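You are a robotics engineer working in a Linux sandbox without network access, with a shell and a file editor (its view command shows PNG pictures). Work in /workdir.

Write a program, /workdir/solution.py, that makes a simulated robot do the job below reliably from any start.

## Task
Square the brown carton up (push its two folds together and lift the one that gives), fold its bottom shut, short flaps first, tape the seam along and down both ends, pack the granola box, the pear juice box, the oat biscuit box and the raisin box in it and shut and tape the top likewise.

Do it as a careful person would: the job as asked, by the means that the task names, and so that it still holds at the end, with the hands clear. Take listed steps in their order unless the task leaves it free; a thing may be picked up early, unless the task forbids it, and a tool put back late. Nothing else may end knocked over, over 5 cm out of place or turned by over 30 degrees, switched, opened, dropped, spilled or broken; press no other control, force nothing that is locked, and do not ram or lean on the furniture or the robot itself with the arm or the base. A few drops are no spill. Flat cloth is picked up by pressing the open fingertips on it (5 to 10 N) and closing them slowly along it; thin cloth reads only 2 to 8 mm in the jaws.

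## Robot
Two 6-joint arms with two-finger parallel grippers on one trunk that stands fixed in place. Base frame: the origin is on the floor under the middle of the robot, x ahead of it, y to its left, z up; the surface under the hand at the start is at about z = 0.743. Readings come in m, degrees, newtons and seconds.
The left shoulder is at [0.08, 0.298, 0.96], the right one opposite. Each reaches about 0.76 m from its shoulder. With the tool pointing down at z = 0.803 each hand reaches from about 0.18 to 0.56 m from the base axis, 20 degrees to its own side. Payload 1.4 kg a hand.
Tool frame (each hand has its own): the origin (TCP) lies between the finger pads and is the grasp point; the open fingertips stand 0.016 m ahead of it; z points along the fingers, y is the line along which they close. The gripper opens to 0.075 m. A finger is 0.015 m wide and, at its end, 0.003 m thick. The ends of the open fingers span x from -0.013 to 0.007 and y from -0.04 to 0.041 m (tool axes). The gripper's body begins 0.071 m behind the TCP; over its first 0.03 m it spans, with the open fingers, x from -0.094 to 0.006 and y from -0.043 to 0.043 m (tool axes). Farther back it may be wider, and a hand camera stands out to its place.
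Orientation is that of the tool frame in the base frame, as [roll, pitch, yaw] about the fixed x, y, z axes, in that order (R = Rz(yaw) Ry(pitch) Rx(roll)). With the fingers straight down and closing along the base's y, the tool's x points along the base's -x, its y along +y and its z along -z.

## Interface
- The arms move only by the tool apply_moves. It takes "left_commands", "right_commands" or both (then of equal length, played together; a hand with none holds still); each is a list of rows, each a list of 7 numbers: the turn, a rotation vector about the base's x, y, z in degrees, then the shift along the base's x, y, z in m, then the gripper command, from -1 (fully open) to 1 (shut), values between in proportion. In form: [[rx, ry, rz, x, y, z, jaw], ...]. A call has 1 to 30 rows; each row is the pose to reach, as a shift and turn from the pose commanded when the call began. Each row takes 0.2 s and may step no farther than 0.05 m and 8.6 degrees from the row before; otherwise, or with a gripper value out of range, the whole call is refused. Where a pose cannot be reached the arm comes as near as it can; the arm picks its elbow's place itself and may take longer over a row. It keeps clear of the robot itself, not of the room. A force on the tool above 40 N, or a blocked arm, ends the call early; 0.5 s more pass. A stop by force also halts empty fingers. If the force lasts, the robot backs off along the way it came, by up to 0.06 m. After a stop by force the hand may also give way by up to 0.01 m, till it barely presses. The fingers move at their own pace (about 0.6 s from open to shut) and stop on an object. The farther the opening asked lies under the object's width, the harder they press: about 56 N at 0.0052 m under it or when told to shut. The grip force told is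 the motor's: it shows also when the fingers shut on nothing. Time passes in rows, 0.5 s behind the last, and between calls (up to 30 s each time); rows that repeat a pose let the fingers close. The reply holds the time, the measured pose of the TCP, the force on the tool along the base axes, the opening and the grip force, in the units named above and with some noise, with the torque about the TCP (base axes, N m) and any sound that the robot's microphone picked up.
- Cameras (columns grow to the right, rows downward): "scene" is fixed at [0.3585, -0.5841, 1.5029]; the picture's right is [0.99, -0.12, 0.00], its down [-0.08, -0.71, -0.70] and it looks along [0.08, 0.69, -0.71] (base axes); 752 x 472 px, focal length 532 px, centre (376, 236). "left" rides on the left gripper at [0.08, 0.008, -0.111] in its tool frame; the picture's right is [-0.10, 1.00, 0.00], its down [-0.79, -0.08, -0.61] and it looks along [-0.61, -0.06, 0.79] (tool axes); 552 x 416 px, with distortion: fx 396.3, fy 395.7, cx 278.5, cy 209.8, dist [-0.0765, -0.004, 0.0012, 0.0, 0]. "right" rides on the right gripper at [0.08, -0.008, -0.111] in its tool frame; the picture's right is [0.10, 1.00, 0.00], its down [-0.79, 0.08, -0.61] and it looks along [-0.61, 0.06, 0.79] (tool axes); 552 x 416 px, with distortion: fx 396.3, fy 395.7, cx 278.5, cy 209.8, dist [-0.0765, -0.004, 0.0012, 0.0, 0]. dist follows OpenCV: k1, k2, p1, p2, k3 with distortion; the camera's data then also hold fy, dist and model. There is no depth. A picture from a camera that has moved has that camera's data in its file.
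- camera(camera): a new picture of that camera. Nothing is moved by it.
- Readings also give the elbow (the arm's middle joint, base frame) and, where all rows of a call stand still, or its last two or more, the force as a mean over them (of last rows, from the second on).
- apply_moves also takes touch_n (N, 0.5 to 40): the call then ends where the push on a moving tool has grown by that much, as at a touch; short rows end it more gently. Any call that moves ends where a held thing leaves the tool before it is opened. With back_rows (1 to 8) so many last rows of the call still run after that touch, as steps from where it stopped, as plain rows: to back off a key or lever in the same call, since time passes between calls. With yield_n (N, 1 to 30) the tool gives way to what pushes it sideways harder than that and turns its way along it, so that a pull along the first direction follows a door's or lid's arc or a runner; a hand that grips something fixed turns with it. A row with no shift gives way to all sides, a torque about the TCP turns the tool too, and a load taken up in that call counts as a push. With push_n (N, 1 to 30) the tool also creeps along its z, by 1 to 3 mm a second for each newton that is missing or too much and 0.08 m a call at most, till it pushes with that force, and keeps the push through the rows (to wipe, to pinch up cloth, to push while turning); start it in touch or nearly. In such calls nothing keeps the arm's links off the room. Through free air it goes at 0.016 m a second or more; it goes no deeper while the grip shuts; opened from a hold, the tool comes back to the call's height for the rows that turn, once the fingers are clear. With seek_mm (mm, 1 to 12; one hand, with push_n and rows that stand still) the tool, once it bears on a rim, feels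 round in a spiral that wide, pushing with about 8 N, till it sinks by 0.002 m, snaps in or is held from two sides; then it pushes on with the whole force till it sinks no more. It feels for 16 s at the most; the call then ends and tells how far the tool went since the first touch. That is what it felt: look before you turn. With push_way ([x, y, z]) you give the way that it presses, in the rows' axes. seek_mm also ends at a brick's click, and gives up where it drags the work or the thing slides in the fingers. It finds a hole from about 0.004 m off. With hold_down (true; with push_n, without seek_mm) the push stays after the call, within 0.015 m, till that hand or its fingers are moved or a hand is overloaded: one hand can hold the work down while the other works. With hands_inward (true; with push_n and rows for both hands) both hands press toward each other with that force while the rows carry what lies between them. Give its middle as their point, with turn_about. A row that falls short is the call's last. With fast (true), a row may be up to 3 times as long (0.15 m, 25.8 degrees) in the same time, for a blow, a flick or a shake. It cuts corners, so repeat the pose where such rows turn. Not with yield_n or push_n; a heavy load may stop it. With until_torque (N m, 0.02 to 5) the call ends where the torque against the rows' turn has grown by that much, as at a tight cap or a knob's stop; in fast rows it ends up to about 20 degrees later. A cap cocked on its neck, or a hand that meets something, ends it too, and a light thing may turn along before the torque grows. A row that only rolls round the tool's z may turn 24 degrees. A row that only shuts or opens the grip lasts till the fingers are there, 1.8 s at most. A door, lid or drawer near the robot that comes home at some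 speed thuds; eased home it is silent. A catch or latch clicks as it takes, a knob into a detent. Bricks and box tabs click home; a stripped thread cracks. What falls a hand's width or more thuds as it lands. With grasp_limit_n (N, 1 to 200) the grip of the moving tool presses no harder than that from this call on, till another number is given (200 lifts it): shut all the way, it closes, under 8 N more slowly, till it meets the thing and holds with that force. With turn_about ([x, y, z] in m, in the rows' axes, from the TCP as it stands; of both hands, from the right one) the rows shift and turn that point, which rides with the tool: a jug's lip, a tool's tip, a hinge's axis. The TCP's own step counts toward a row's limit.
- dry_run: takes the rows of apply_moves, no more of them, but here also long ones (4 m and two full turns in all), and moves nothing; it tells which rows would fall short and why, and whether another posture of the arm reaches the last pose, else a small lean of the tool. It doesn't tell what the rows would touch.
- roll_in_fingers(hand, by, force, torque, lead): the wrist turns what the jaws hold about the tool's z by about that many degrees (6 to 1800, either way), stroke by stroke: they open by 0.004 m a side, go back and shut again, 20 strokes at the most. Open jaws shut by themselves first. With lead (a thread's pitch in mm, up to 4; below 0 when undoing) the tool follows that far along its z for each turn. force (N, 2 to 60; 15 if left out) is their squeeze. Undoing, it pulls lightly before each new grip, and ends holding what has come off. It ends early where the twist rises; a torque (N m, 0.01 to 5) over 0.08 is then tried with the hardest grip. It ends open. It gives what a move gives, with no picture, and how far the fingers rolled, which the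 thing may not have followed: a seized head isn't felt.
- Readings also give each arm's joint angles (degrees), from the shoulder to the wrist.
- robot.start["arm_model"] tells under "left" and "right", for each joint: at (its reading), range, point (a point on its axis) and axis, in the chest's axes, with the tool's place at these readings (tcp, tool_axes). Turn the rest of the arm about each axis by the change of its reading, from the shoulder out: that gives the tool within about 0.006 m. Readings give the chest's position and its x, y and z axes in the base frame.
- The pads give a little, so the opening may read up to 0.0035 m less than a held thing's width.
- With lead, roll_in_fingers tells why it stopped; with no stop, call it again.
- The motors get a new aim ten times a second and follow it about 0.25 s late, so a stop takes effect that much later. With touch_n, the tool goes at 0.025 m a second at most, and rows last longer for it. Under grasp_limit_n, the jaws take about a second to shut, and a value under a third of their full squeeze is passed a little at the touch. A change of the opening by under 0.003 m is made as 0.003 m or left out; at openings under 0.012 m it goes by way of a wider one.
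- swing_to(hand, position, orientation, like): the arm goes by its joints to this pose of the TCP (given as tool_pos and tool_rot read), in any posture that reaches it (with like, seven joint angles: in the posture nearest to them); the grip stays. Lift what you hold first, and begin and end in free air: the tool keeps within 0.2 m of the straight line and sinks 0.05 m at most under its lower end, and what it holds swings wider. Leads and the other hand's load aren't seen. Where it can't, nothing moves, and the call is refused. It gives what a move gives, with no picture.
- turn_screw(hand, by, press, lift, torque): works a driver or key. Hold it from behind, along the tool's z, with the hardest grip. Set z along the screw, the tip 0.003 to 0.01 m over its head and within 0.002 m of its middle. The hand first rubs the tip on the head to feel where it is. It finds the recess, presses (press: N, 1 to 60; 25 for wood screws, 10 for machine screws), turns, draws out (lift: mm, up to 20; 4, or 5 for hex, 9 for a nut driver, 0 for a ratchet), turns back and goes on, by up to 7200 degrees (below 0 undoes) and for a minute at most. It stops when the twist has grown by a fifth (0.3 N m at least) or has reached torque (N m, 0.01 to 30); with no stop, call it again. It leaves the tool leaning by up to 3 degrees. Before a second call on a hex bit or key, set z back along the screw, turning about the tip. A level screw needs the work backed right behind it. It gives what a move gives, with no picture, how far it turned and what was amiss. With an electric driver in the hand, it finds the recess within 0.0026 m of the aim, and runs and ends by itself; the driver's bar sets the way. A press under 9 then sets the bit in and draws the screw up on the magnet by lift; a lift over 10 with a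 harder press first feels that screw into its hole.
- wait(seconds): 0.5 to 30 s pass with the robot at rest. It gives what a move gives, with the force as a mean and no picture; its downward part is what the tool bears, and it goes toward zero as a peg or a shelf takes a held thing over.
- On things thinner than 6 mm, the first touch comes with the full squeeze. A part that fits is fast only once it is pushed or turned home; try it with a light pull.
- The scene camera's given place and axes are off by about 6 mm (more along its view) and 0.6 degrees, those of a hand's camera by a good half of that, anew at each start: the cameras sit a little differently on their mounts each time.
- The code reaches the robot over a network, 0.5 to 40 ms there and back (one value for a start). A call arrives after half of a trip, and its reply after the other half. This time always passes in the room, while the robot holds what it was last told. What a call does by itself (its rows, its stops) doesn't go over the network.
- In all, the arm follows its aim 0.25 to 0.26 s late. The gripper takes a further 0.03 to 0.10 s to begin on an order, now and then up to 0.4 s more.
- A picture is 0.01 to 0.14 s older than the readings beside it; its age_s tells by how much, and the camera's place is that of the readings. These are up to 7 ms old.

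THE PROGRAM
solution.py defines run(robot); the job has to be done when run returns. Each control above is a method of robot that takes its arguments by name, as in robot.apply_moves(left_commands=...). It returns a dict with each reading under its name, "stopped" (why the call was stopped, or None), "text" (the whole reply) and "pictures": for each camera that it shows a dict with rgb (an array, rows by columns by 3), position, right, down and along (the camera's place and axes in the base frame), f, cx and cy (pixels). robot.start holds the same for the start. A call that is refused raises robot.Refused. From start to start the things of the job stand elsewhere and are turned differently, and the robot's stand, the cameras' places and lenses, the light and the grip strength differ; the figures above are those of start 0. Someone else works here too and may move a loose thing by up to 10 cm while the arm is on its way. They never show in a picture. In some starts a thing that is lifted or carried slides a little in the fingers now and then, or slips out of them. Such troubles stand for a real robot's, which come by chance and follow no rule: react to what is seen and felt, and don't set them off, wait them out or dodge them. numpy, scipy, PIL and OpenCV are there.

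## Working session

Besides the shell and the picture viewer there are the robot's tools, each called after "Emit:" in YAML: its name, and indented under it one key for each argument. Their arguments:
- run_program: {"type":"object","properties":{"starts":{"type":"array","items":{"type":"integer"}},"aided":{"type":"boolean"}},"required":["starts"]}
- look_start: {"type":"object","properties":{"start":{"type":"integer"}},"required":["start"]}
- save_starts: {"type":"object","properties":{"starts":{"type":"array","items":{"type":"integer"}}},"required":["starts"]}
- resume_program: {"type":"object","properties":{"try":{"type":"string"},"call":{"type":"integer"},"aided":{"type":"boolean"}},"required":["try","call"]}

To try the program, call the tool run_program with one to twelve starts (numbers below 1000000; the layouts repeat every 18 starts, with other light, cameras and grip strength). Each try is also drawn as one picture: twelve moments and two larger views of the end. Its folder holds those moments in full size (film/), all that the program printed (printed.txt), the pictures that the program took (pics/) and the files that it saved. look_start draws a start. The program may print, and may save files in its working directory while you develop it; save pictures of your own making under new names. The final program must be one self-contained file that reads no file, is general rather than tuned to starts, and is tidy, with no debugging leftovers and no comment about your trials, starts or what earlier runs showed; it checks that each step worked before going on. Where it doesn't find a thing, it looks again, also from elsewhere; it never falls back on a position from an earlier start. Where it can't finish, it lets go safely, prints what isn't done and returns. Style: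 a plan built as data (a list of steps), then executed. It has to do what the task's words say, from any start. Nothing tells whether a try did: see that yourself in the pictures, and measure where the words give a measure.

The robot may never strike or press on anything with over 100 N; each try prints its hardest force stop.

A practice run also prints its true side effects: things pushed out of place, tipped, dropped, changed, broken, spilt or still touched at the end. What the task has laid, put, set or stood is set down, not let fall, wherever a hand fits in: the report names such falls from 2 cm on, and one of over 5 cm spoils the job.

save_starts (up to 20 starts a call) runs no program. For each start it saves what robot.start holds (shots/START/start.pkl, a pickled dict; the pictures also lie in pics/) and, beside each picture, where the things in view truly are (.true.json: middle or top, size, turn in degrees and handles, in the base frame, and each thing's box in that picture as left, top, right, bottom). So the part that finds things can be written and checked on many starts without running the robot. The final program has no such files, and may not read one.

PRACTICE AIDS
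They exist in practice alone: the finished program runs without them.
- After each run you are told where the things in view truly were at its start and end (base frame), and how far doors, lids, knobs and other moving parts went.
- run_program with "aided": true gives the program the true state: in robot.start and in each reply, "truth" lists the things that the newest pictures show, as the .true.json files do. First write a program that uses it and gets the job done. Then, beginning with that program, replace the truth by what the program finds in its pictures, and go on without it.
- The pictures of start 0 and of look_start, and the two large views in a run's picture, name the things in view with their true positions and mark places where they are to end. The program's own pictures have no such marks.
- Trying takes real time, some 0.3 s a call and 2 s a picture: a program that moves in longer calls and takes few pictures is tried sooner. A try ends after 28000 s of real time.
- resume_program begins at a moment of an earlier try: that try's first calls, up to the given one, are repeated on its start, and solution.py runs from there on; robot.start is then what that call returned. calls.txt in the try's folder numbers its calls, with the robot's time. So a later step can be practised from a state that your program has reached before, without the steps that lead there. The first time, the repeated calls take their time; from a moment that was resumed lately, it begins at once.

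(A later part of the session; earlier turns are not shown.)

```bash
cd /workdir && cat src/a_geometry.py src/b_arm.py
```

```text
import contextlib
import copy
import functools
import itertools
import math
import re
from dataclasses import dataclass, field, replace

import cv2
import numpy as np
from scipy import linalg, optimize
from scipy.spatial.transform import Rotation


class Failed(Exception):
    """A step did not work."""


# ---------------------------------------------------------------- geometry
# Lengths are in metres, angles in degrees. Most functions also take whole arrays of candidates.

def vec(*values):
    return np.stack(np.broadcast_arrays(*values), axis=-1).astype(float)


ZERO, EX, EY, UP = vec(0, 0, 0), vec(1, 0, 0), vec(0, 1, 0), vec(0, 0, 1)
LEVEL = EX + EY


def norm(v):
    return np.linalg.norm(v, axis=-1)


def unit(v):
    return v / np.linalg.norm(v, axis=-1, keepdims=True)


def sin(degrees):
    return np.sin(np.radians(degrees))


def cos(degrees):
    return np.cos(np.radians(degrees))


def angle_of(x, y):
    return np.degrees(np.arctan2(y, x))


def heading(v):
    return angle_of(v[..., 0], v[..., 1])


def direction(degrees):
    return vec(cos(degrees), sin(degrees), 0)


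def wrap(degrees, period=360):
    return (degrees + period / 2) % period - period / 2


def about_axis(i, degrees):
    c, s, j, k = cos(degrees), sin(degrees), (i + 1) % 3, (i + 2) % 3
    R = np.zeros(np.shape(c) + (3, 3))
    R[..., i, i], R[..., j, j], R[..., k, k], R[..., k, j], R[..., j, k] = 1, c, c, s, -s
    return R


def Rx(degrees):
    return about_axis(0, degrees)


def Ry(degrees):
    return about_axis(1, degrees)


def Rz(degrees):
    return about_axis(2, degrees)


def slant(azimuth, dip, roll=0):
    """The axes of a tool that points along an azimuth and dips below the horizon."""
    return Rz(azimuth) @ Ry(90 + dip) @ Rz(roll)


def turned(R, v):
    return (R @ v[..., None])[..., 0]


def from_rotvec(degrees):
    return Rotation.from_rotvec(degrees, degrees=True).as_matrix()


def to_rotvec(R):
    return Rotation.from_matrix(R).as_rotvec(degrees=True)


def combinations(*choices):
    """One flat array for each list of choices, together covering all combinations."""
    return [axis.ravel().astype(float) for axis in np.meshgrid(*choices)]


@dataclass
class Block:
    """A cuboid: its middle, its axes and its edge lengths."""
    centre: np.ndarray
    R: np.ndarray
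    size: np.ndarray
    touchable: bool = False       # whether the fingers are meant to come right up to it

    def distance(self, points):
        d = np.abs((points - self.centre) @ self.R) - self.size / 2
        return norm(np.maximum(d, 0)) + np.minimum(d.max(axis=-1), 0)


def distance_to(blocks, points):
    return np.min([block.distance(points) for block in blocks], axis=0, initial=1.0)


# ---------------------------------------------------------------- the arms

SIDE = {'left': 1.0, 'right': -1.0}
OTHER = {'left': 'right', 'right': 'left'}
ARM_BASE = {hand: vec(0.06, 0.3 * side, 0.96) for hand, side in SIDE.items()}
UPPER_ARM, FOREARM, FOREARM_BEND, WRIST = 0.264, 0.2523, 13.76, 0.074
WRIST_TO_TCP = vec(0.044, 0, 0.1665)
Q_MIN, Q_MAX = vec(-148, -88, 20, -88, -88, -118), vec(173, 118, 175, 88, 88, 118)
SWEEP = vec(8, 7, 6, 4, 3, 2) / 1000               # about how far the hand goes per degree of a joint
TRUED = vec(0, 32, 124, 24, 0, 0)                  # the posture in which the TCP lies where it is read
SAG = vec(0, 0.7, 0.4, 0, 0, 0)                    # how far the arm's weight takes the joints past their readings
STIFFNESS = vec(80, 80, 80, 10, 10, 10)            # N m per radian
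FULL_OPENING = 0.075
TIP = vec(-0.003, 0, 0.016)                        # between the fingertips, in the tool frame
CAMERA = vec(0.08, 0, -0.111)
TRUNK = Block(vec(-0.05, 0, 0.766), np.eye(3), vec(0.422, 0.866, 0.222))


def joint_places(hand, q):
    """Shoulder, elbow, both wrist joints and the tool's axes for joint angles q."""
    azimuth, lift, bend, flex, yaw, roll = np.moveaxis(q, -1, 0)
    pitch = lift + bend + flex
    pitches = vec(90, lift, lift + bend - FOREARM_BEND, pitch)[..., None]
    links = (sin(pitches) * direction(azimuth)[..., None, :] + cos(pitches) * UP)
    places = ARM_BASE[hand] + np.cumsum(links * [[0.02], [UPPER_ARM], [FOREARM], [WRIST]], axis=-2)
    return *np.moveaxis(places, -2, 0), Rz(azimuth) @ Ry(pitch) @ Rx(yaw) @ Rz(roll)


def forward(hand, q):
    *_, knuckle, R = joint_places(hand, q)
    return knuckle + R @ WRIST_TO_TCP, R


def inverse(hand, p, R):
    """Joint angles for a tool pose, and by how much the arm could stretch farther."""
    c = p - R @ WRIST_TO_TCP - ARM_BASE[hand]
    azimuth = heading(c)
    M = Rz(-azimuth) @ R
    yaw = -np.degrees(np.arcsin(np.clip(M[..., 1, 2], -1, 1)))
    pitch = (angle_of(M[..., 2, 2], M[..., 0, 2]) + 30) % 360 - 30
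    out, up = norm(c * LEVEL) - 0.02 - WRIST * sin(pitch), c[..., 2] - WRIST * cos(pitch)
    span = np.hypot(out, up)
    bend = np.degrees(np.arccos(np.clip((span ** 2 - UPPER_ARM ** 2 - FOREARM ** 2) / (2 * UPPER_ARM * FOREARM), -1, 1)))
    shoulder = angle_of(up, out) - angle_of(UPPER_ARM + FOREARM * cos(bend), FOREARM * sin(bend))
    elbow = bend + FOREARM_BEND
    q = vec(azimuth, shoulder, elbow, pitch - shoulder - elbow, yaw, angle_of(M[..., 1, 1], M[..., 1, 0]))
    return q, UPPER_ARM + FOREARM - span


def truing(offsets):
    """The shift with which the robot makes up for the offsets of an arm's joints."""
    return np.subtract(*forward('left', np.array([TRUED - offsets, TRUED]))[0])


def misreading(hand, q, offsets):
    """By how much real joint angles q exceed those that are read; an outstretched arm cannot make all of the shift."""
    p, R = forward(hand, q)
    change = 100 * (inverse(hand, p + truing(offsets) / 100, R)[0] - q)
    return offsets + change / np.maximum(np.abs(change).max(axis=-1, keepdims=True) / 12, 1)


def really(hand, read, offsets):
    """The real joint angles, from those that are read."""
    q = read
    for _ in range(6):
        q = read + misreading(hand, q, offsets)
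    return q


def lean_for(hand, q, force, point):
    """How far the soft joints must be aimed past q to exert a force at a point of the tool."""
    shoulder, elbow, wrist, knuckle, R = joint_places(hand, q)
    at = knuckle + R @ (WRIST_TO_TCP + point)
    across = Rz(q[0])[:, 1]
    axes = np.array([UP, across, across, across, R @ Rz(-q[5])[:, 0], R[:, 2]])
    places = np.array([ARM_BASE[hand], shoulder, elbow, wrist, knuckle, knuckle])
    return np.degrees(np.cross(axes, at - places) @ force / STIFFNESS)


def friction(q):
    """The degrees by which each joint trails; the shoulder trails more as the arm reaches out."""
    return vec(0.35, 0.88 + 0.95 * sin(q[1]), 0.95, 0.75, 0.6, 0.5)


def hand_balls(opening):
    """Balls that cover the hand and its camera: x, y, z in the tool frame, radius, and leeway for touching."""
    half = opening / 2
    paired = np.array([(-0.003, half + 0.001, 0.009, 0.007, 0.03), (-0.010, half + 0.003, -0.012, 0.012, 0.014),
                       (-0.020, 0.7 * half + 0.008, -0.038, 0.020, 0.007),
                       (-0.016, 0.021, -0.082, 0.024, 0), (-0.071, 0.021, -0.086, 0.024, 0)])
    single = [(-0.044, 0, -0.125, 0.036, 0), (0.082, 0, -0.122, 0.027, 0), (0.03, 0, -0.13, 0.014, 0)]
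    return np.vstack([paired, paired * (1, -1, 1, 1, 1), single])


@dataclass
class Aim:
    """Where a point of the tool is to be, how the tool is turned and what force it exerts there."""
    p: np.ndarray
    R: np.ndarray
    force: np.ndarray = field(default_factory=ZERO.copy)
    point: np.ndarray = field(default_factory=TIP.copy)

    @property
    def tcp(self):
        return self.p - self.R @ self.point

    def __getitem__(self, index):
        return replace(self, p=self.p[index] if self.p.ndim > 1 else self.p,
                       R=self.R[index] if self.R.ndim > 2 else self.R)

    def shifted(self, by, force=ZERO):
        return replace(self, p=self.p + by, force=force)

    def toward(self, goal, share):
        start = self.tcp + self.R @ goal.point
        return Aim(start + (goal.p - start) * share, from_rotvec(to_rotvec(goal.R @ self.R.T) * share) @ self.R,
                   self.force + (goal.force - self.force) * share, goal.point)

    def rows_to(self, goal, step, turn):
        shift, angle = norm(goal.p - self.tcp - self.R @ goal.point), norm(to_rotvec(goal.R @ self.R.T))
        return max(1, math.ceil(max(shift / step, angle / turn, norm(goal.force - self.force) / 4) - 1e-6))


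class Arm:
    """What is known of one arm: its aim, its last command and what it carries."""

    def __init__(self, hand):
        self.hand = hand
        self.opening = FULL_OPENING
        self.offsets = np.zeros(6)                 # of the joints, from their readings
        self.aim = self.q = self.command = self.drag = self.trim = None
        self.weight = self.weight_at = self.load_balls = None
        self.carry()

    def start_from(self, p, R):
        self.q = really(self.hand, inverse(self.hand, p, R)[0], self.offsets)
        self.command, self.aim = Aim(p, R, point=ZERO), self.aim_at(self.q)
        self.drag, self.trim = np.zeros(6), np.zeros(6)

    def carry(self, weight=0.0, weight_at=ZERO, balls=()):
        self.weight, self.weight_at, self.load_balls = weight, weight_at, np.reshape(balls, (-1, 5))

    def balls(self, q, opening=None):
        """Centres, radii and leeways of the balls that cover the hand, its load and, last, the arm's links."""
        tool = np.vstack([hand_balls(self.opening if opening is None else opening), self.load_balls])
        shoulder, elbow, wrist, knuckle, R = joint_places(self.hand, q)
        motor = knuckle - 0.068 * (R @ Rz(-q[..., 5]))[..., 0]
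        links = [motor, knuckle, *(wrist + (elbow - wrist) * k for k in (0, 0.25, 0.5, 0.75, 1)),
                 *(elbow + (shoulder - elbow) * k for k in (0.3, 0.6))]
        on_tool = knuckle[..., None, :] + (tool[:, :3] + WRIST_TO_TCP) @ np.swapaxes(R, -1, -2)
        return (np.concatenate([on_tool, np.stack(links, axis=-2)], axis=-2),
                np.r_[tool[:, 3], 0.04, 0.04, 0.045, 0.04, 0.04, 0.052, 0.07, 0.045, 0.045], np.r_[tool[:, 4], np.zeros(9)])

    def joints(self, aim):
        """Joint angles for an aim, and how many degrees they stay inside their range."""
        q, stretch = inverse(self.hand, aim.tcp, aim.R)
        read = q - misreading(self.hand, q, self.offsets)
        return q, np.minimum(np.minimum(read - Q_MIN, Q_MAX - read).min(axis=-1), 600 * stretch)

    def aim_at(self, q):
        return Aim(*forward(self.hand, q), point=ZERO)

    def solve(self, aim):
        """Joint angles for an aim; at the end of the arm's reach the tool may lean a little."""
        def miss(angles):
            got = self.aim_at(angles)
            return np.r_[(got.p + got.R @ aim.point - aim.p) / 0.004, to_rotvec(got.R @ aim.R.T) / 15]

        q, slack = self.joints(aim)
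        if slack < 2:
            error = misreading(self.hand, q, self.offsets) * (1, 1, 0, 1, 1, 1)
            low, high = Q_MIN + error + vec(2, 2, 12, 2, 2, 2), Q_MAX + error - 2
            q = optimize.least_squares(miss, np.clip(q, low + 0.01, high - 0.01), bounds=(low, high), max_nfev=20).x
            if norm(miss(q)) > 1:
                raise Failed(f'the {self.hand} hand cannot reach {aim.p.round(3)}')
        return q

    def commands(self, path, joints):
        """Poses to command so that the soft, sticky joints follow a path of aims."""
        result = []
        read = joints - misreading(self.hand, np.array(joints), self.offsets)
        for aim, q, motors, ahead in zip(path, joints, read, joints[1:] + joints[-1:]):
            self.drag = np.clip(self.drag + 6 * (q - self.q), -friction(q), friction(q))
            self.aim, self.q = aim, q
            lean = lean_for(self.hand, q, aim.force, aim.point) + lean_for(self.hand, q, self.weight * UP, self.weight_at)
            lead = (ahead - q) * (0, 0, 0, 0.6, 0.6, 0.6)
            target = np.clip(motors + self.drag + self.trim + lean + lead, Q_MIN + 1, Q_MAX - 1)
            result.append(Aim(*forward(self.hand, target), point=ZERO))
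        return result


class Robot:
    """Moves both arms along lines, with forces, and round obstacles."""

    def __init__(self, api):
        self.api = api
        self.reply = api.start
        self.heard = ''
        self.random = np.random.default_rng(0)
        self.arms = {hand: Arm(hand) for hand in SIDE}
        for hand, arm in self.arms.items():
            arm.start_from(*self.reading(hand))

    def reading(self, hand):
        R = Rotation.from_euler('xyz', self.reply[hand + '_tool_rot'], degrees=True).as_matrix()
        return vec(*self.reply[hand + '_tool_pos']), R

    def posture(self, hand):
        """The joint angles that an arm has got to."""
        return really(hand, inverse(hand, *self.reading(hand))[0], self.arms[hand].offsets)

    def place(self, hand):
        """Where the aimed point of a tool has got to."""
        p, R = forward(hand, self.posture(hand))
        return p + R @ self.aim(hand).point

    def aim(self, hand):
        return self.arms[hand].aim

    def opening(self, hand):
        return self.reply[hand + '_opening']

    def picture(self, camera):
        return self.api.camera(camera=camera)['pictures'][camera]

    def play(self, paths, rest=1, **options):
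        """Follow one aim a row with each hand in paths."""
        count = max(map(len, paths.values())) + rest
        paths = {hand: path + path[-1:] * (count - len(path)) for hand, path in paths.items()}
        joints = {hand: [self.arms[hand].solve(aim) for aim in path] for hand, path in paths.items()}
        ahead = {hand: self.arms[hand].commands(paths[hand], joints[hand]) for hand in paths}
        while any(ahead.values()):
            marks, rows = {hand: [self.arms[hand].command] + ahead[hand] for hand in paths}, {hand: [] for hand in paths}
            for i in range(max(map(len, ahead.values()))):
                parts = max(m[i].rows_to(m[i + 1], 0.048, 8.4) for m in marks.values())
                for hand, m in marks.items():
                    rows[hand] += [m[i].toward(m[i + 1], (k + 1) / parts) for k in range(parts)]
            done = self.send({hand: rows[hand][:30] for hand in paths}, options)
            ahead = {hand: rows[hand][done:] for hand in paths}

    def send(self, rows, options):
        """One call to the robot; gives how many rows were played.

        It raises Failed where the arms fall short or stop, unless a flap has merely slipped from between empty jaws.
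        """
        call = {}
        for hand, poses in rows.items():
            origin, jaw = self.arms[hand].command, 1 - 2 * self.arms[hand].opening / FULL_OPENING
            call[hand + '_commands'] = [np.r_[to_rotvec(pose.R @ origin.R.T), pose.p - origin.p, jaw].tolist() for pose in poses]
        self.reply = self.api.apply_moves(**call, **options)
        text, stopped = self.reply['text'], self.reply['stopped']
        self.heard += ''.join(line for line in text.splitlines() if 'heard' in line)
        slipped = re.search(r'row (\d+) \((\w+) hand\): the held thing left', stopped or '')
        if slipped and not self.arms[slipped[2]].weight:
            for hand, arm in self.arms.items():
                arm.command = Aim(*self.stay(hand), point=ZERO)
            return int(slipped[1])
        if stopped or any(float(length) > 0.012 for length in re.findall(r'short by ([\d.]+) m', text)):
            for hand, arm in self.arms.items():
                arm.start_from(*self.stay(hand))
            raise Failed(f'the arms stopped short: {stopped or "a pose was out of reach"}')
        for hand, poses in rows.items():
            self.arms[hand].command = Aim(*self.stay(hand), point=ZERO) if f'{hand} hand out of reach' in text else poses[-1]
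        return max(map(len, rows.values()))

    def stay(self, hand):
        """Make a hand's measured pose the commanded one, and give it."""
        pose = self.reading(hand)
        with contextlib.suppress(self.api.Refused):
            self.reply = self.api.swing_to(hand=hand, position=self.reply[hand + '_tool_pos'], orientation=self.reply[hand + '_tool_rot'])
        return pose

    def move(self, step=0.035, turn=7.0, rest=1, **routes):
        """Go on straight lines through one aim or a list of aims per hand; the hands keep in step."""
        routes = {hand: [self.aim(hand)] + (r if isinstance(r, list) else [r]) for hand, r in routes.items()}
        legs = max(map(len, routes.values()))
        routes = {hand: r + r[-1:] * (legs - len(r)) for hand, r in routes.items()}
        paths = {hand: [] for hand in routes}
        for i in range(legs - 1):
            count = max(r[i].rows_to(r[i + 1], step, turn) for r in routes.values())
            for hand, r in routes.items():
                paths[hand] += [r[i].toward(r[i + 1], (k + 1) / count) for k in range(count)]
        self.play(paths, rest)

    def follow(self, stages, **pace):
        """Move through a list of stages, each with one aim per hand."""
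        self.move(**pace, **{hand: [stage[hand] for stage in stages] for hand in stages[0]})

    def grip(self, limit=200, **openings):
        for hand, opening in openings.items():
            self.arms[hand].opening = opening
        self.play({hand: [self.aim(hand)] for hand in openings}, rest=3, grasp_limit_n=limit)

    def wait(self, seconds):
        self.reply = self.api.wait(seconds=seconds)

    def stiffen(self, *hands, gain=0.6):
        """From now on, make up for part of what the joints miss of their aim."""
        for hand in hands:
            arm, most = self.arms[hand], vec(2, 2, 2, 6, 6, 3)
            miss = arm.q - self.posture(hand)
            arm.trim = np.clip(arm.trim + gain * miss * (miss * arm.drag > 0), -most, most)
            arm.drag = np.clip(arm.drag + 4 * miss, -friction(arm.q), friction(arm.q))

    def relax(self, *hands):
        for hand in hands:
            self.arms[hand].trim = np.zeros(6)

    def settle(self, *hands):
        """Bring tools that hang in free air right to their aims."""
        self.stiffen(*hands, gain=0.9)
        self.play({hand: [self.aim(hand)] for hand in hands})

    def apart(self, left, right):
        """The least distance between the arms, for joint angles of both."""
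        (a, a_radii, _), (b, b_radii, _) = self.arms['left'].balls(left), self.arms['right'].balls(right)
        return np.min(norm(a[..., None, :] - b[..., None, :, :]) - b_radii - a_radii[:, None], axis=(-1, -2))

    def room(self, hand, q, obstacles, other=None, opening=None, touching=False):
        """An arm's least distance from the obstacles, the robot's body and the other arm at angles `other`."""
        centres, radii, leeway = self.arms[hand].balls(q, opening)
        foot = Block(ARM_BASE[hand] - 0.03 * UP, np.eye(3), vec(0.13, 0.13, 0.16))
        trunk = replace(TRUNK, centre=TRUNK.centre + 0.65 * np.maximum(truing(self.arms[hand].offsets) * EX, 0))
        gaps = [block.distance(centres) - radii + leeway * (touching and block.touchable) for block in [trunk, *obstacles]]
        gap = np.minimum(np.min(gaps, axis=(0, -1)), (foot.distance(centres) - radii)[..., :-6].min(axis=-1))
        return gap if other is None else np.minimum(gap, self.apart(**{hand: q, OTHER[hand]: other}) - 0.01)

    def comfort(self, hand, stages, opening=None):
        """How much room and reach candidates have to spare; a stage is (aims, obstacles[, the other arm's angles])."""
        solved = [self.arms[hand].joints(stage[0]) for stage in stages]
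        spare = np.atleast_1d(0.002 * np.min(np.broadcast_arrays(*[slack for _, slack in solved]), axis=0))
        for (q, _), (_, *around) in zip(solved, stages):
            fit = spare > 0
            q = np.broadcast_to(q, (len(spare), 6))[fit]
            spare[fit] = np.minimum(spare[fit], self.room(hand, q, *around, opening=opening, touching=True))
        return spare

    def route(self, hand, goal, obstacles, other, clearance=0.025):
        """Joint angles that lead to the goal with room to spare, by way of up to two corners."""
        start = self.arms[hand].q
        at_start, at_goal = self.room(hand, np.array([start, goal]), obstacles, other) - 0.003

        def clear(a, b):
            q = np.linspace(a, b, int(norm((b - a) * SWEEP) / 0.015) + 2)
            needed = np.minimum(at_start + 0.1 * norm((q - start) * SWEEP), at_goal + 0.1 * norm((q - goal) * SWEEP))
            return np.all(self.room(hand, q, obstacles, other) >= np.minimum(needed, clearance))

        if clear(start, goal):
            return [start, goal]
        scatter = self.random.normal(0, (0.6, 0.6, 0.7, 1, 1, 1), (1200, 6)) * np.linspace(8, 70, 1200)[:, None]
        corners = np.clip(start + (goal - start) * self.random.uniform(size=(1200, 1)) + scatter,
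                          Q_MIN + (50, 30, 18, 4, 4, 4), Q_MAX - (80, 20, 14, 4, 4, 4))
        from_start, from_goal = [], [goal]
        for q in corners[self.room(hand, corners, obstacles, other) > clearance]:
            if clear(start, q):
                from_start.append(q)
                for corner in from_goal[:8]:
                    if clear(q, corner):
                        return [start, q, corner, goal]
            elif clear(q, goal):
                from_goal.append(q)
                for corner in from_start[:8]:
                    if clear(corner, q):
                        return [start, corner, q, goal]
        if clearance < 0.01:
            raise Failed(f'the {hand} arm finds no free way')
        return self.route(hand, goal, obstacles, other, clearance - 0.01)

    def travel(self, obstacles, opening=None, pace=1.0, **goals):
        """Go to aims through free air: both hands at once where they stay apart, else in the order given."""
        ends, ways = {hand: arm.q for hand, arm in self.arms.items()}, {}
        for hand, goal in goals.items():
            arm = self.arms[hand]
            final = arm.opening if opening is None else opening
            arm.opening, ends[hand] = max(arm.opening, final), arm.solve(goal)
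            corners = self.route(hand, ends[hand], obstacles, ends[OTHER[hand]])
            arm.opening = final
            counts = np.ceil(np.max(np.abs(np.diff(corners, axis=0)) / (5, 6, 7, 7, 7, 8), axis=1) / pace).astype(int)
            ways[hand] = np.vstack([np.linspace(a, b, n, endpoint=False) for a, b, n in zip(corners, corners[1:], counts)]
                                   + [ends[hand]])
        self.relax(*goals)
        rows = np.arange(max(map(len, ways.values())))
        at_once = len(ways) < 2 or self.apart(**{h: q[np.minimum(rows, len(q) - 1)] for h, q in ways.items()}).min() > 0.04
        paths = {hand: [self.arms[hand].aim_at(q) for q in way[1:-1]] + [goals[hand]] for hand, way in ways.items()}
        for group in [paths] if at_once else [{hand: path} for hand, path in paths.items()]:
            self.play(group)
```

```bash
cd /workdir && cat src/e_carton.py src/f_bench.py src/j_handle.py
```

```text
# ---------------------------------------------------------------- the carton

WALLS = {'near': 180, 'far': 0, 'left': 90, 'right': -90}       # where each wall faces, in the carton's axes
LONG_FLAPS = ('near', 'far')
FOLDED_FLAT = -88.0


@dataclass
class Carton:
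    """The carton's own x runs across it, y along its seam and z toward the end that is being closed."""
    place: np.ndarray             # on the table, under the middle of its body
    yaw: float = 0.0              # 0 with the seam running from the robot's right to its left
    tip: float = -90.0            # 0 with that end up, -90 with it toward the robot, -180 with it down
    skew: float = FOLDED_FLAT     # 0 when it is square
    based: bool = False           # whether the other end is taped shut
    flaps: dict = field(default_factory=lambda: dict.fromkeys(WALLS, 0.0))     # 0 open, 90 shut

    @property
    def flat(self):
        return self.skew < -80

    @property
    def R(self):
        return Rz(self.yaw) @ Ry(self.tip)

    @property
    def centre(self):
        below = HEIGHT / 2 + (CARD / 2 if self.based and self.tip >= -90 else FLAP)
        across = WIDTH / 2 * cos(self.skew) + CARD / 2
        return self.place + UP * (below * abs(cos(self.tip)) + across * abs(sin(self.tip)))

    def at(self, x, y, z):
        return self.centre + turned(self.R, vec(x, y, z))

    def moved(self, by):
        return replace(self, place=self.place + by)

    def folded(self, **angles):
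        return replace(self, flaps={**self.flaps, **angles})

    def shut(self):
        return self.folded(**dict.fromkeys(WALLS, 90.0))

    def sprung(self):
        """With the long flaps as they stand when nothing holds them down."""
        return self.folded(**{name: min(self.flaps[name], 55.0) for name in LONG_FLAPS})

    def toward(self, goal, shift, turn):
        return replace(self, place=self.place + (goal.place - self.place) * shift,
                       yaw=self.yaw + (goal.yaw - self.yaw) * turn, tip=self.tip + (goal.tip - self.tip) * turn)

    def wall(self, name):
        """In the carton's axes: a wall's middle, its normal, half its breadth, and the way to its upper crease."""
        if name in LONG_FLAPS:
            side = cos(WALLS[name])
            return side * WIDTH / 2 * Rz(self.skew)[:, 0], side * EX, LENGTH / 2 * EY, HEIGHT / 2 * UP
        along, out, _ = Rz(self.skew).T
        return SIDE[name] * LENGTH / 2 * EY, SIDE[name] * out, WIDTH / 2 * along, (HEIGHT / 2 - CARD) * UP

    def on_flap(self, name, angle, radius, along=0.0):
        """A point on the outside of a flap that stands at an angle, and the flap's normal."""
        middle, out, half, up = self.wall(name)
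        normal = out * cos(angle) + UP * sin(angle)
        local = middle + up + unit(half) * along + (UP * cos(angle) - out * sin(angle)) * radius + normal * CARD / 2
        return self.centre + self.R @ local, self.R @ normal

    def panels(self):
        """For each wall: itself, its flap at the end being closed, and its other flap."""
        parts = []
        for name, angle in self.flaps.items():
            middle, out, half, up = self.wall(name)
            crease = half - 0.003 * unit(half)
            parts += [panel(middle - half - up, 2 * half, 2 * up),
                      panel(middle - crease + up, 2 * crease, FLAP * (UP * cos(angle) - out * sin(angle))),
                      panel(middle - crease - up, 2 * crease, -FLAP * (out if self.based else UP))]
        return self.centre + np.array(parts) @ self.R.T

    def blocks(self, solid=True):
        if self.flat:
            return [replace(Thing(FLAT, self.place, self.yaw - 90).blocks()[0], touchable=True)]
        blocks = [Block(self.centre, self.R, vec(WIDTH * cos(self.skew), LENGTH, HEIGHT), True)] if solid else []
        for a, b, c, d in self.panels():
            x, y = unit(b - a), unit(d - a)
            blocks.append(Block((a + c) / 2, np.array([x, y, np.cross(x, y)]).T, vec(norm(b - a), norm(d - a), CARD), True))
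        return blocks

    def half_extent(self):
        """Half the size of its footprint, across and along the seam."""
        across = HEIGHT / 2 + FLAP if self.tip == -90 else WIDTH / 2
        return vec(across, LENGTH / 2 + WIDTH / 2 * abs(sin(self.skew)), 0)

    def footprint(self):
        return Block(self.place, Rz(self.yaw), 2 * self.half_extent() + UP)

    def outline(self):
        x, y = combinations(np.linspace(-1, 1, 7), np.linspace(-1, 1, 11))
        return self.place + turned(Rz(self.yaw), vec(x, y, 0) * self.half_extent())

    def fitted(self, views, doubt, view_doubt):
        """The carton moved and folded to where its edges are seen; doubt is for place, yaw, skew and flaps."""
        def changed(x):
            return replace(self, place=self.place + x[:3], yaw=self.yaw + x[3], skew=self.skew + x[4],
                           flaps={name: angle + by for (name, angle), by in zip(self.flaps.items(), x[5:])})

        place, yaw, skew, flaps = doubt
        fit = fit_model(views, lambda x: changed(x).panels(), np.zeros(9), [place, place, 0.002, yaw, skew] + [flaps] * 4,
                        view_doubt, lambda tones: looks_like('card', tones))
        return changed(fit.values), fit


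# ---------------------------------------------------------------- the bench: what is where

NOMINAL_TABLE = 0.74
CAMERAS = ('left', 'right', 'scene')
# The stops of a look round: where the left and the right arm point, and how far the wrists are bent down.
TOUR = [(50, 45, 85), (20, 15, 85), (-10, -20, 85), (-35, -55, 85), (-60, -85, 85), (15, -55, 62), (-20, -10, 62), (-42, 30, 85)]


class Bench:
    """The robot, its eyes and what they have found."""

    def __init__(self, api):
        self.robot, self.eyes = Robot(api), Eyes()
        self.things, self.table, self.carton, self.gun_home = {}, None, None, None
        self.z = NOMINAL_TABLE
        self.last_seen = None                      # the carton as the latest pictures showed it
        self.held = {}                             # for a thing in the jaws: the hand and its grasp
        self.packed = {}                           # the boxes in the carton, in the carton's axes
        self.tape_begun = False                    # whether the strip being laid already sticks to the right end

    def imagined(self, *boxes):
        """A copy to try things out on, with no boxes on the table but those given."""
        bench = copy.copy(self)
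        bench.robot = copy.copy(self.robot)
        bench.robot.arms = {hand: copy.copy(arm) for hand, arm in self.robot.arms.items()}
        bench.things = {thing.name: thing for thing in (*self.things.values(), *boxes)
                        if thing.name not in BOXES or any(thing is box for box in boxes)}
        return bench

    def loose_boxes(self):
        return sorted((self.things[name] for name in BOXES if name in self.things),
                      key=lambda box: norm(box.place - ARM_BASE['left']))

    def from_edge(self, points):
        """How far inside the table's outline points lie."""
        return np.min(self.table.size[:2] / 2 - np.abs((points - self.table.centre) @ self.table.R)[..., :2], axis=-1)

    def free_round(self, carton, on_table=True):
        """How far a carton stays from the things on the table and from toppling off it."""
        feet = carton.place + turned(Rz(carton.yaw), direction(np.arange(0, 360, 90)) * vec(0.07, carton.half_extent()[1], 0))
        return min(self.from_edge(feet).min() + 0.01 if on_table else 1.0,
                   distance_to(self.surroundings()[1:], carton.outline() + 0.02 * UP).min())

    def surroundings(self, *without):
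        """Blocks for the table and the things on it, apart from the carton."""
        top = Block(vec(0.5, 0, self.z - 0.25), np.eye(3), vec(3, 3, 0.5), touchable=True)
        return [top] + [block for name, thing in self.things.items() if name not in without for block in thing.blocks()]

    def obstacles(self, *without):
        return self.surroundings(*without) + (self.carton.blocks() if self.carton else [])

    def view(self, camera):
        robot = self.robot
        balls = [np.c_[arm.balls(arm.q)[:2]] for hand, arm in robot.arms.items() if hand != camera]
        hand = (inverse(camera, *robot.reading(camera))[0], robot.opening(camera)) if camera in SIDE else ()
        view = View(camera, robot.picture(camera), np.vstack(balls), *hand)
        view.tones -= self.eyes.white[camera]
        self.eyes.adjust(view)
        return view

    def lookout(self, hand, target, aside=0.0):
        """A pose high above the table from which a hand's camera sees the target past its fingers."""
        azimuth = heading(target - ARM_BASE[hand]) + aside
        arm = self.robot.arms[hand]
        aims = arm.aim_at(really(hand, vec(azimuth, -15, np.arange(72, 114, 3), 85, 0, 0), arm.offsets))
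        sight = unit(target - aims.p - aims.R @ CAMERA)
        return aims[np.argmax(np.sum(sight * (aims.R @ vec(-0.48, 0, 0.88)), axis=-1))]

    def resting(self, hand):
        return self.lookout(hand, vec(0.45, 0.45 * SIDE[hand], self.z))

    def tour(self, obstacles):
        """Pictures of the whole table, each time from slightly different places."""
        robot, views, aside = self.robot, [], self.robot.random.uniform(-5, 5)
        for stop, (*azimuths, wrist) in enumerate(TOUR):
            robot.travel(obstacles, 0.0, **{hand: robot.arms[hand].aim_at(vec(azimuth + aside, -8, 103, wrist, 0, 0))
                                            for hand, azimuth in zip(SIDE, azimuths)})
            views += [self.view(camera) for camera in (SIDE if stop % 4 else CAMERAS)]
        return views

    def survey(self):
        """Look the whole table over, and learn how the cameras and the hands are off."""
        self.eyes = Eyes()
        things, self.table = self.eyes.survey(self.tour(self.obstacles()), self.z)
        missing = [name for name in (FLAT, GUN, *BOXES) if name not in things]
        if missing:
            raise Failed(f'not found: {", ".join(missing)}')
        flat = things.pop(FLAT)
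        self.things, self.z, self.gun_home = things, flat.place[2], things[GUN]
        self.carton = self.last_seen = Carton(flat.place, wrap(flat.yaw + 90))
        for hand, arm in self.robot.arms.items():
            arm.offsets = self.eyes.faults[hand][6:]
            arm.start_from(arm.command.p, arm.command.R)

    def fit_carton(self, views, guess, doubt):
        if not guess.flat:
            return guess.fitted(views, doubt, self.eyes.doubt(views))
        (flat,), fit = self.eyes.fit_things(views, [Thing(FLAT, guess.place, guess.yaw - 90)], doubt[:2])
        return replace(guess, place=flat.place, yaw=flat.yaw + 90), fit

    def glance(self, doubt, guesses=None, flaps=()):
        """Find the carton in pictures taken from where the hands are; the flaps named may stand at any angle."""
        def best(attempts, credit=1.0):
            for attempt in attempts:
                carton, fit = self.fit_carton(views, *attempt)
                results.append((credit * fit.evidence * fit.support, carton, fit))
            return max(results, key=lambda result: result[0])[1:]

        views, results = [self.view(camera) for camera in CAMERAS], []
        guesses = (guesses or [self.carton]) + ([] if self.last_seen.tip == self.carton.tip else [self.last_seen])
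        carton, fit = best((guess, doubt) for guess in guesses)
        for guess in {guess.tip: guess for guess in guesses[::-1]}.values():
            if fit.support < (0.62 if carton.flat else 0.5):
                carton, fit = best((replace(guess, place=guess.place + vec(x, y, 0), yaw=guess.yaw + turn), (0.025, 10, *doubt[2:]))
                                   for x, y, turn in itertools.product((-0.07, 0, 0.07), (-0.07, 0, 0.07), (-20, 0, 20)))
        for name in flaps:
            carton, fit = best([(carton.folded(**{name: angle}), (0.004, 1, 1, 5)) for angle in np.arange(-15.0, 91, 15)], 0.96)
        if fit.support < 0.38:
            raise Failed('the carton does not look as expected')
        self.carton = self.last_seen = replace(carton, place=carton.place * LEVEL + self.z * UP)
        for view, error in zip(views, fit.errors):
            view.correct(error)
        return views, fit

    def look(self, doubt=(0.02, 6, 2, 6), guesses=None, flaps=(), opening=FULL_OPENING):
        """Draw both hands back and find the carton."""
        self.robot.travel(self.obstacles(), opening, **{hand: self.lookout(hand, self.carton.centre) for hand in SIDE})
        return self.glance(doubt, guesses, flaps)

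    def spot(self, name, views):
        """Whether a thing is found in some pictures."""
        known = self.things[name]
        for view in views:
            view.ignore(self.carton.panels()[:0 if self.carton.flat else None])
        thing = self.eyes.locate(views, name, self.z, known)
        if thing:
            self.things[name] = Thing(name, thing.place * LEVEL + self.z * UP,
                                      known.yaw + wrap(thing.yaw - known.yaw, 360 if name == GUN else 180))
        print('   spot', name, errs_of(self))
        return thing is not None

    def search(self, name):
        """Look for a thing all over the table."""
        if not self.spot(name, self.tour(self.obstacles(name))):
            raise Failed(f'the {name} is not found')


# ---------------------------------------------------------------- picking things up and putting them down

@dataclass
class Grasp:
    """The tool's pose in the frame of the thing that it holds."""
    p: np.ndarray
    R: np.ndarray

    def __getitem__(self, index):
        return Grasp(self.p[index], self.R[index])

    def on(self, place, yaw):
        return Aim(place + turned(Rz(yaw), self.p), Rz(yaw) @ self.R, point=ZERO)

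    def in_tool(self, point):
        return (point - self.p) @ self.R


def jaws_for(name):
    """How wide the jaws read on a thing, how far they open for it and how hard they may press."""
    if name == GUN:
        return HANDLE_SIZE[1], 0.06, 200
    return SIZE[name][1] - 0.003, FULL_OPENING, 12


def load_of(name, grasp):
    """A held thing's weight, its centre of mass and the balls that cover it, in the tool frame."""
    if name == GUN:
        balls = [(ROLL, 0.06, 0.015), (ROLLER + vec(-0.016, 0.01, 0), 0.034, 0.04),
                 (HANDLE - 0.04 * EX, 0.025, 0.02), (HANDLE + 0.01 * EX, 0.025, 0.02)]
        weight, middle = 3.5, vec(0.02, 0, ROLL[2])
    else:
        length, width, height = SIZE[name]
        balls = [(vec(x * (length - height), y * (width - height), height) / 2, height / 2 + 0.002, 0.025)
                 for x in (-1, 0, 1) for y in (-1, 1)]
        weight, middle = 0.8, height / 2 * UP
    return weight, grasp.in_tool(middle), [(*grasp.in_tool(centre), radius, leeway) for centre, radius, leeway in balls]


def lifted(aim):
    return aim.shifted(0.055 * UP - 0.01 * aim.R[..., 2])


def ease_of(bench, hand, thing, grasp):
    """The room to spare for taking a thing with a grasp, or for putting it down."""
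    aim, obstacles = grasp.on(thing.place, thing.yaw), bench.obstacles(thing.name)
    return bench.robot.comfort(hand, [(aim, obstacles), (lifted(aim), obstacles)], jaws_for(thing.name)[1])


def hover_over(bench, hand, aim):
    """A pose near a grasp from which the hand's camera looks down on what is to be grasped."""
    rise, back, lean = combinations((0.07, 0.1, 0.13, 0.17, 0.21), np.arange(12) * 0.03, range(-30, 51, 10))
    aims = Aim(aim.p + rise[:, None] * UP + back[:, None] * unit(aim.R[:, 0] * LEVEL), aim.R @ Ry(lean), point=ZERO)
    sight = unit(aim.p - aims.p - aims.R @ CAMERA)
    poor = norm(sight - aims.R @ vec(-0.5, 0, 0.866)) + np.maximum(sight[:, 2] + 0.75, 0)
    spare = bench.robot.comfort(hand, [(aims, bench.obstacles())], FULL_OPENING)
    return aims[np.argmax(np.minimum(spare, ENOUGH) - 0.03 * poor - 0.05 * np.abs(rise - 0.1) - 0.02 * back)]


def look_at(bench, hand, name, aim=None):
    """Find a thing from close by; where it is not in sight, search for it."""
    place = bench.things[name].place
    aim = aim or Aim(place + 0.03 * UP, slant(heading(place - ARM_BASE[hand]), 60))
    poses = {OTHER[hand]: bench.resting(OTHER[hand]), hand: hover_over(bench, hand, aim)}
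    bench.robot.travel(bench.obstacles(), jaws_for(name)[1], **poses)
    if not bench.spot(name, [bench.view(hand), bench.view('scene')]):
        bench.search(name)
        bench.robot.travel(bench.obstacles(), jaws_for(name)[1], **poses)
    return bench.things[name]


def confirm(bench, hand, name, aim=None):
    """Make sure that a thing which a hand is about to touch still lies where the plan has it."""
    thing, seen = bench.things[name], look_at(bench, hand, name, aim)
    if norm(seen.place - thing.place) > 0.02 or abs(seen.yaw - thing.yaw) > 10:
        raise Failed(f'the {name} has been moved')
    return seen


def sits_in_jaws(bench, hand, name):
    return abs(bench.robot.opening(hand) - jaws_for(name)[0]) < 0.005


def let_go(bench, name, opening=None):
    hand, _ = bench.held.pop(name)
    bench.robot.arms[hand].carry()
    bench.robot.grip(**{hand: opening or jaws_for(name)[1]})


def pick_up(bench, hand, name, grasp):
    """Look at a thing closely, take it with a grasp and lift it off the table."""
    robot, thing = bench.robot, bench.things[name]
    _, opening, squeeze = jaws_for(name)
    thing = confirm(bench, hand, name, grasp.on(thing.place, thing.yaw))
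    aim = grasp.on(thing.place, thing.yaw)
    robot.travel(bench.obstacles(name), **{hand: lifted(aim)})
    robot.settle(hand)
    robot.move(step=0.012, **{hand: aim})
    robot.grip(squeeze, **{hand: 0.0})
    if not sits_in_jaws(bench, hand, name):
        robot.grip(**{hand: opening})
        raise Failed(f'the {name} does not sit in the jaws')
    robot.arms[hand].carry(*load_of(name, grasp))
    bench.held[name] = hand, grasp
    robot.move(step=0.02, **{hand: lifted(aim)})


def put_down(bench, hand, grasp, goal):
    """Set the held thing down as `goal` and let it go."""
    robot, aim = bench.robot, grasp.on(goal.place, goal.yaw)
    robot.travel(bench.obstacles(goal.name), pace=0.7, **{hand: lifted(aim)})
    robot.settle(hand)
    robot.move(step=0.008, rest=2, **{hand: aim.shifted(-0.002 * UP)})
    bench.things[goal.name] = goal
    let_go(bench, goal.name)
    robot.move(**{hand: lifted(aim)})
```

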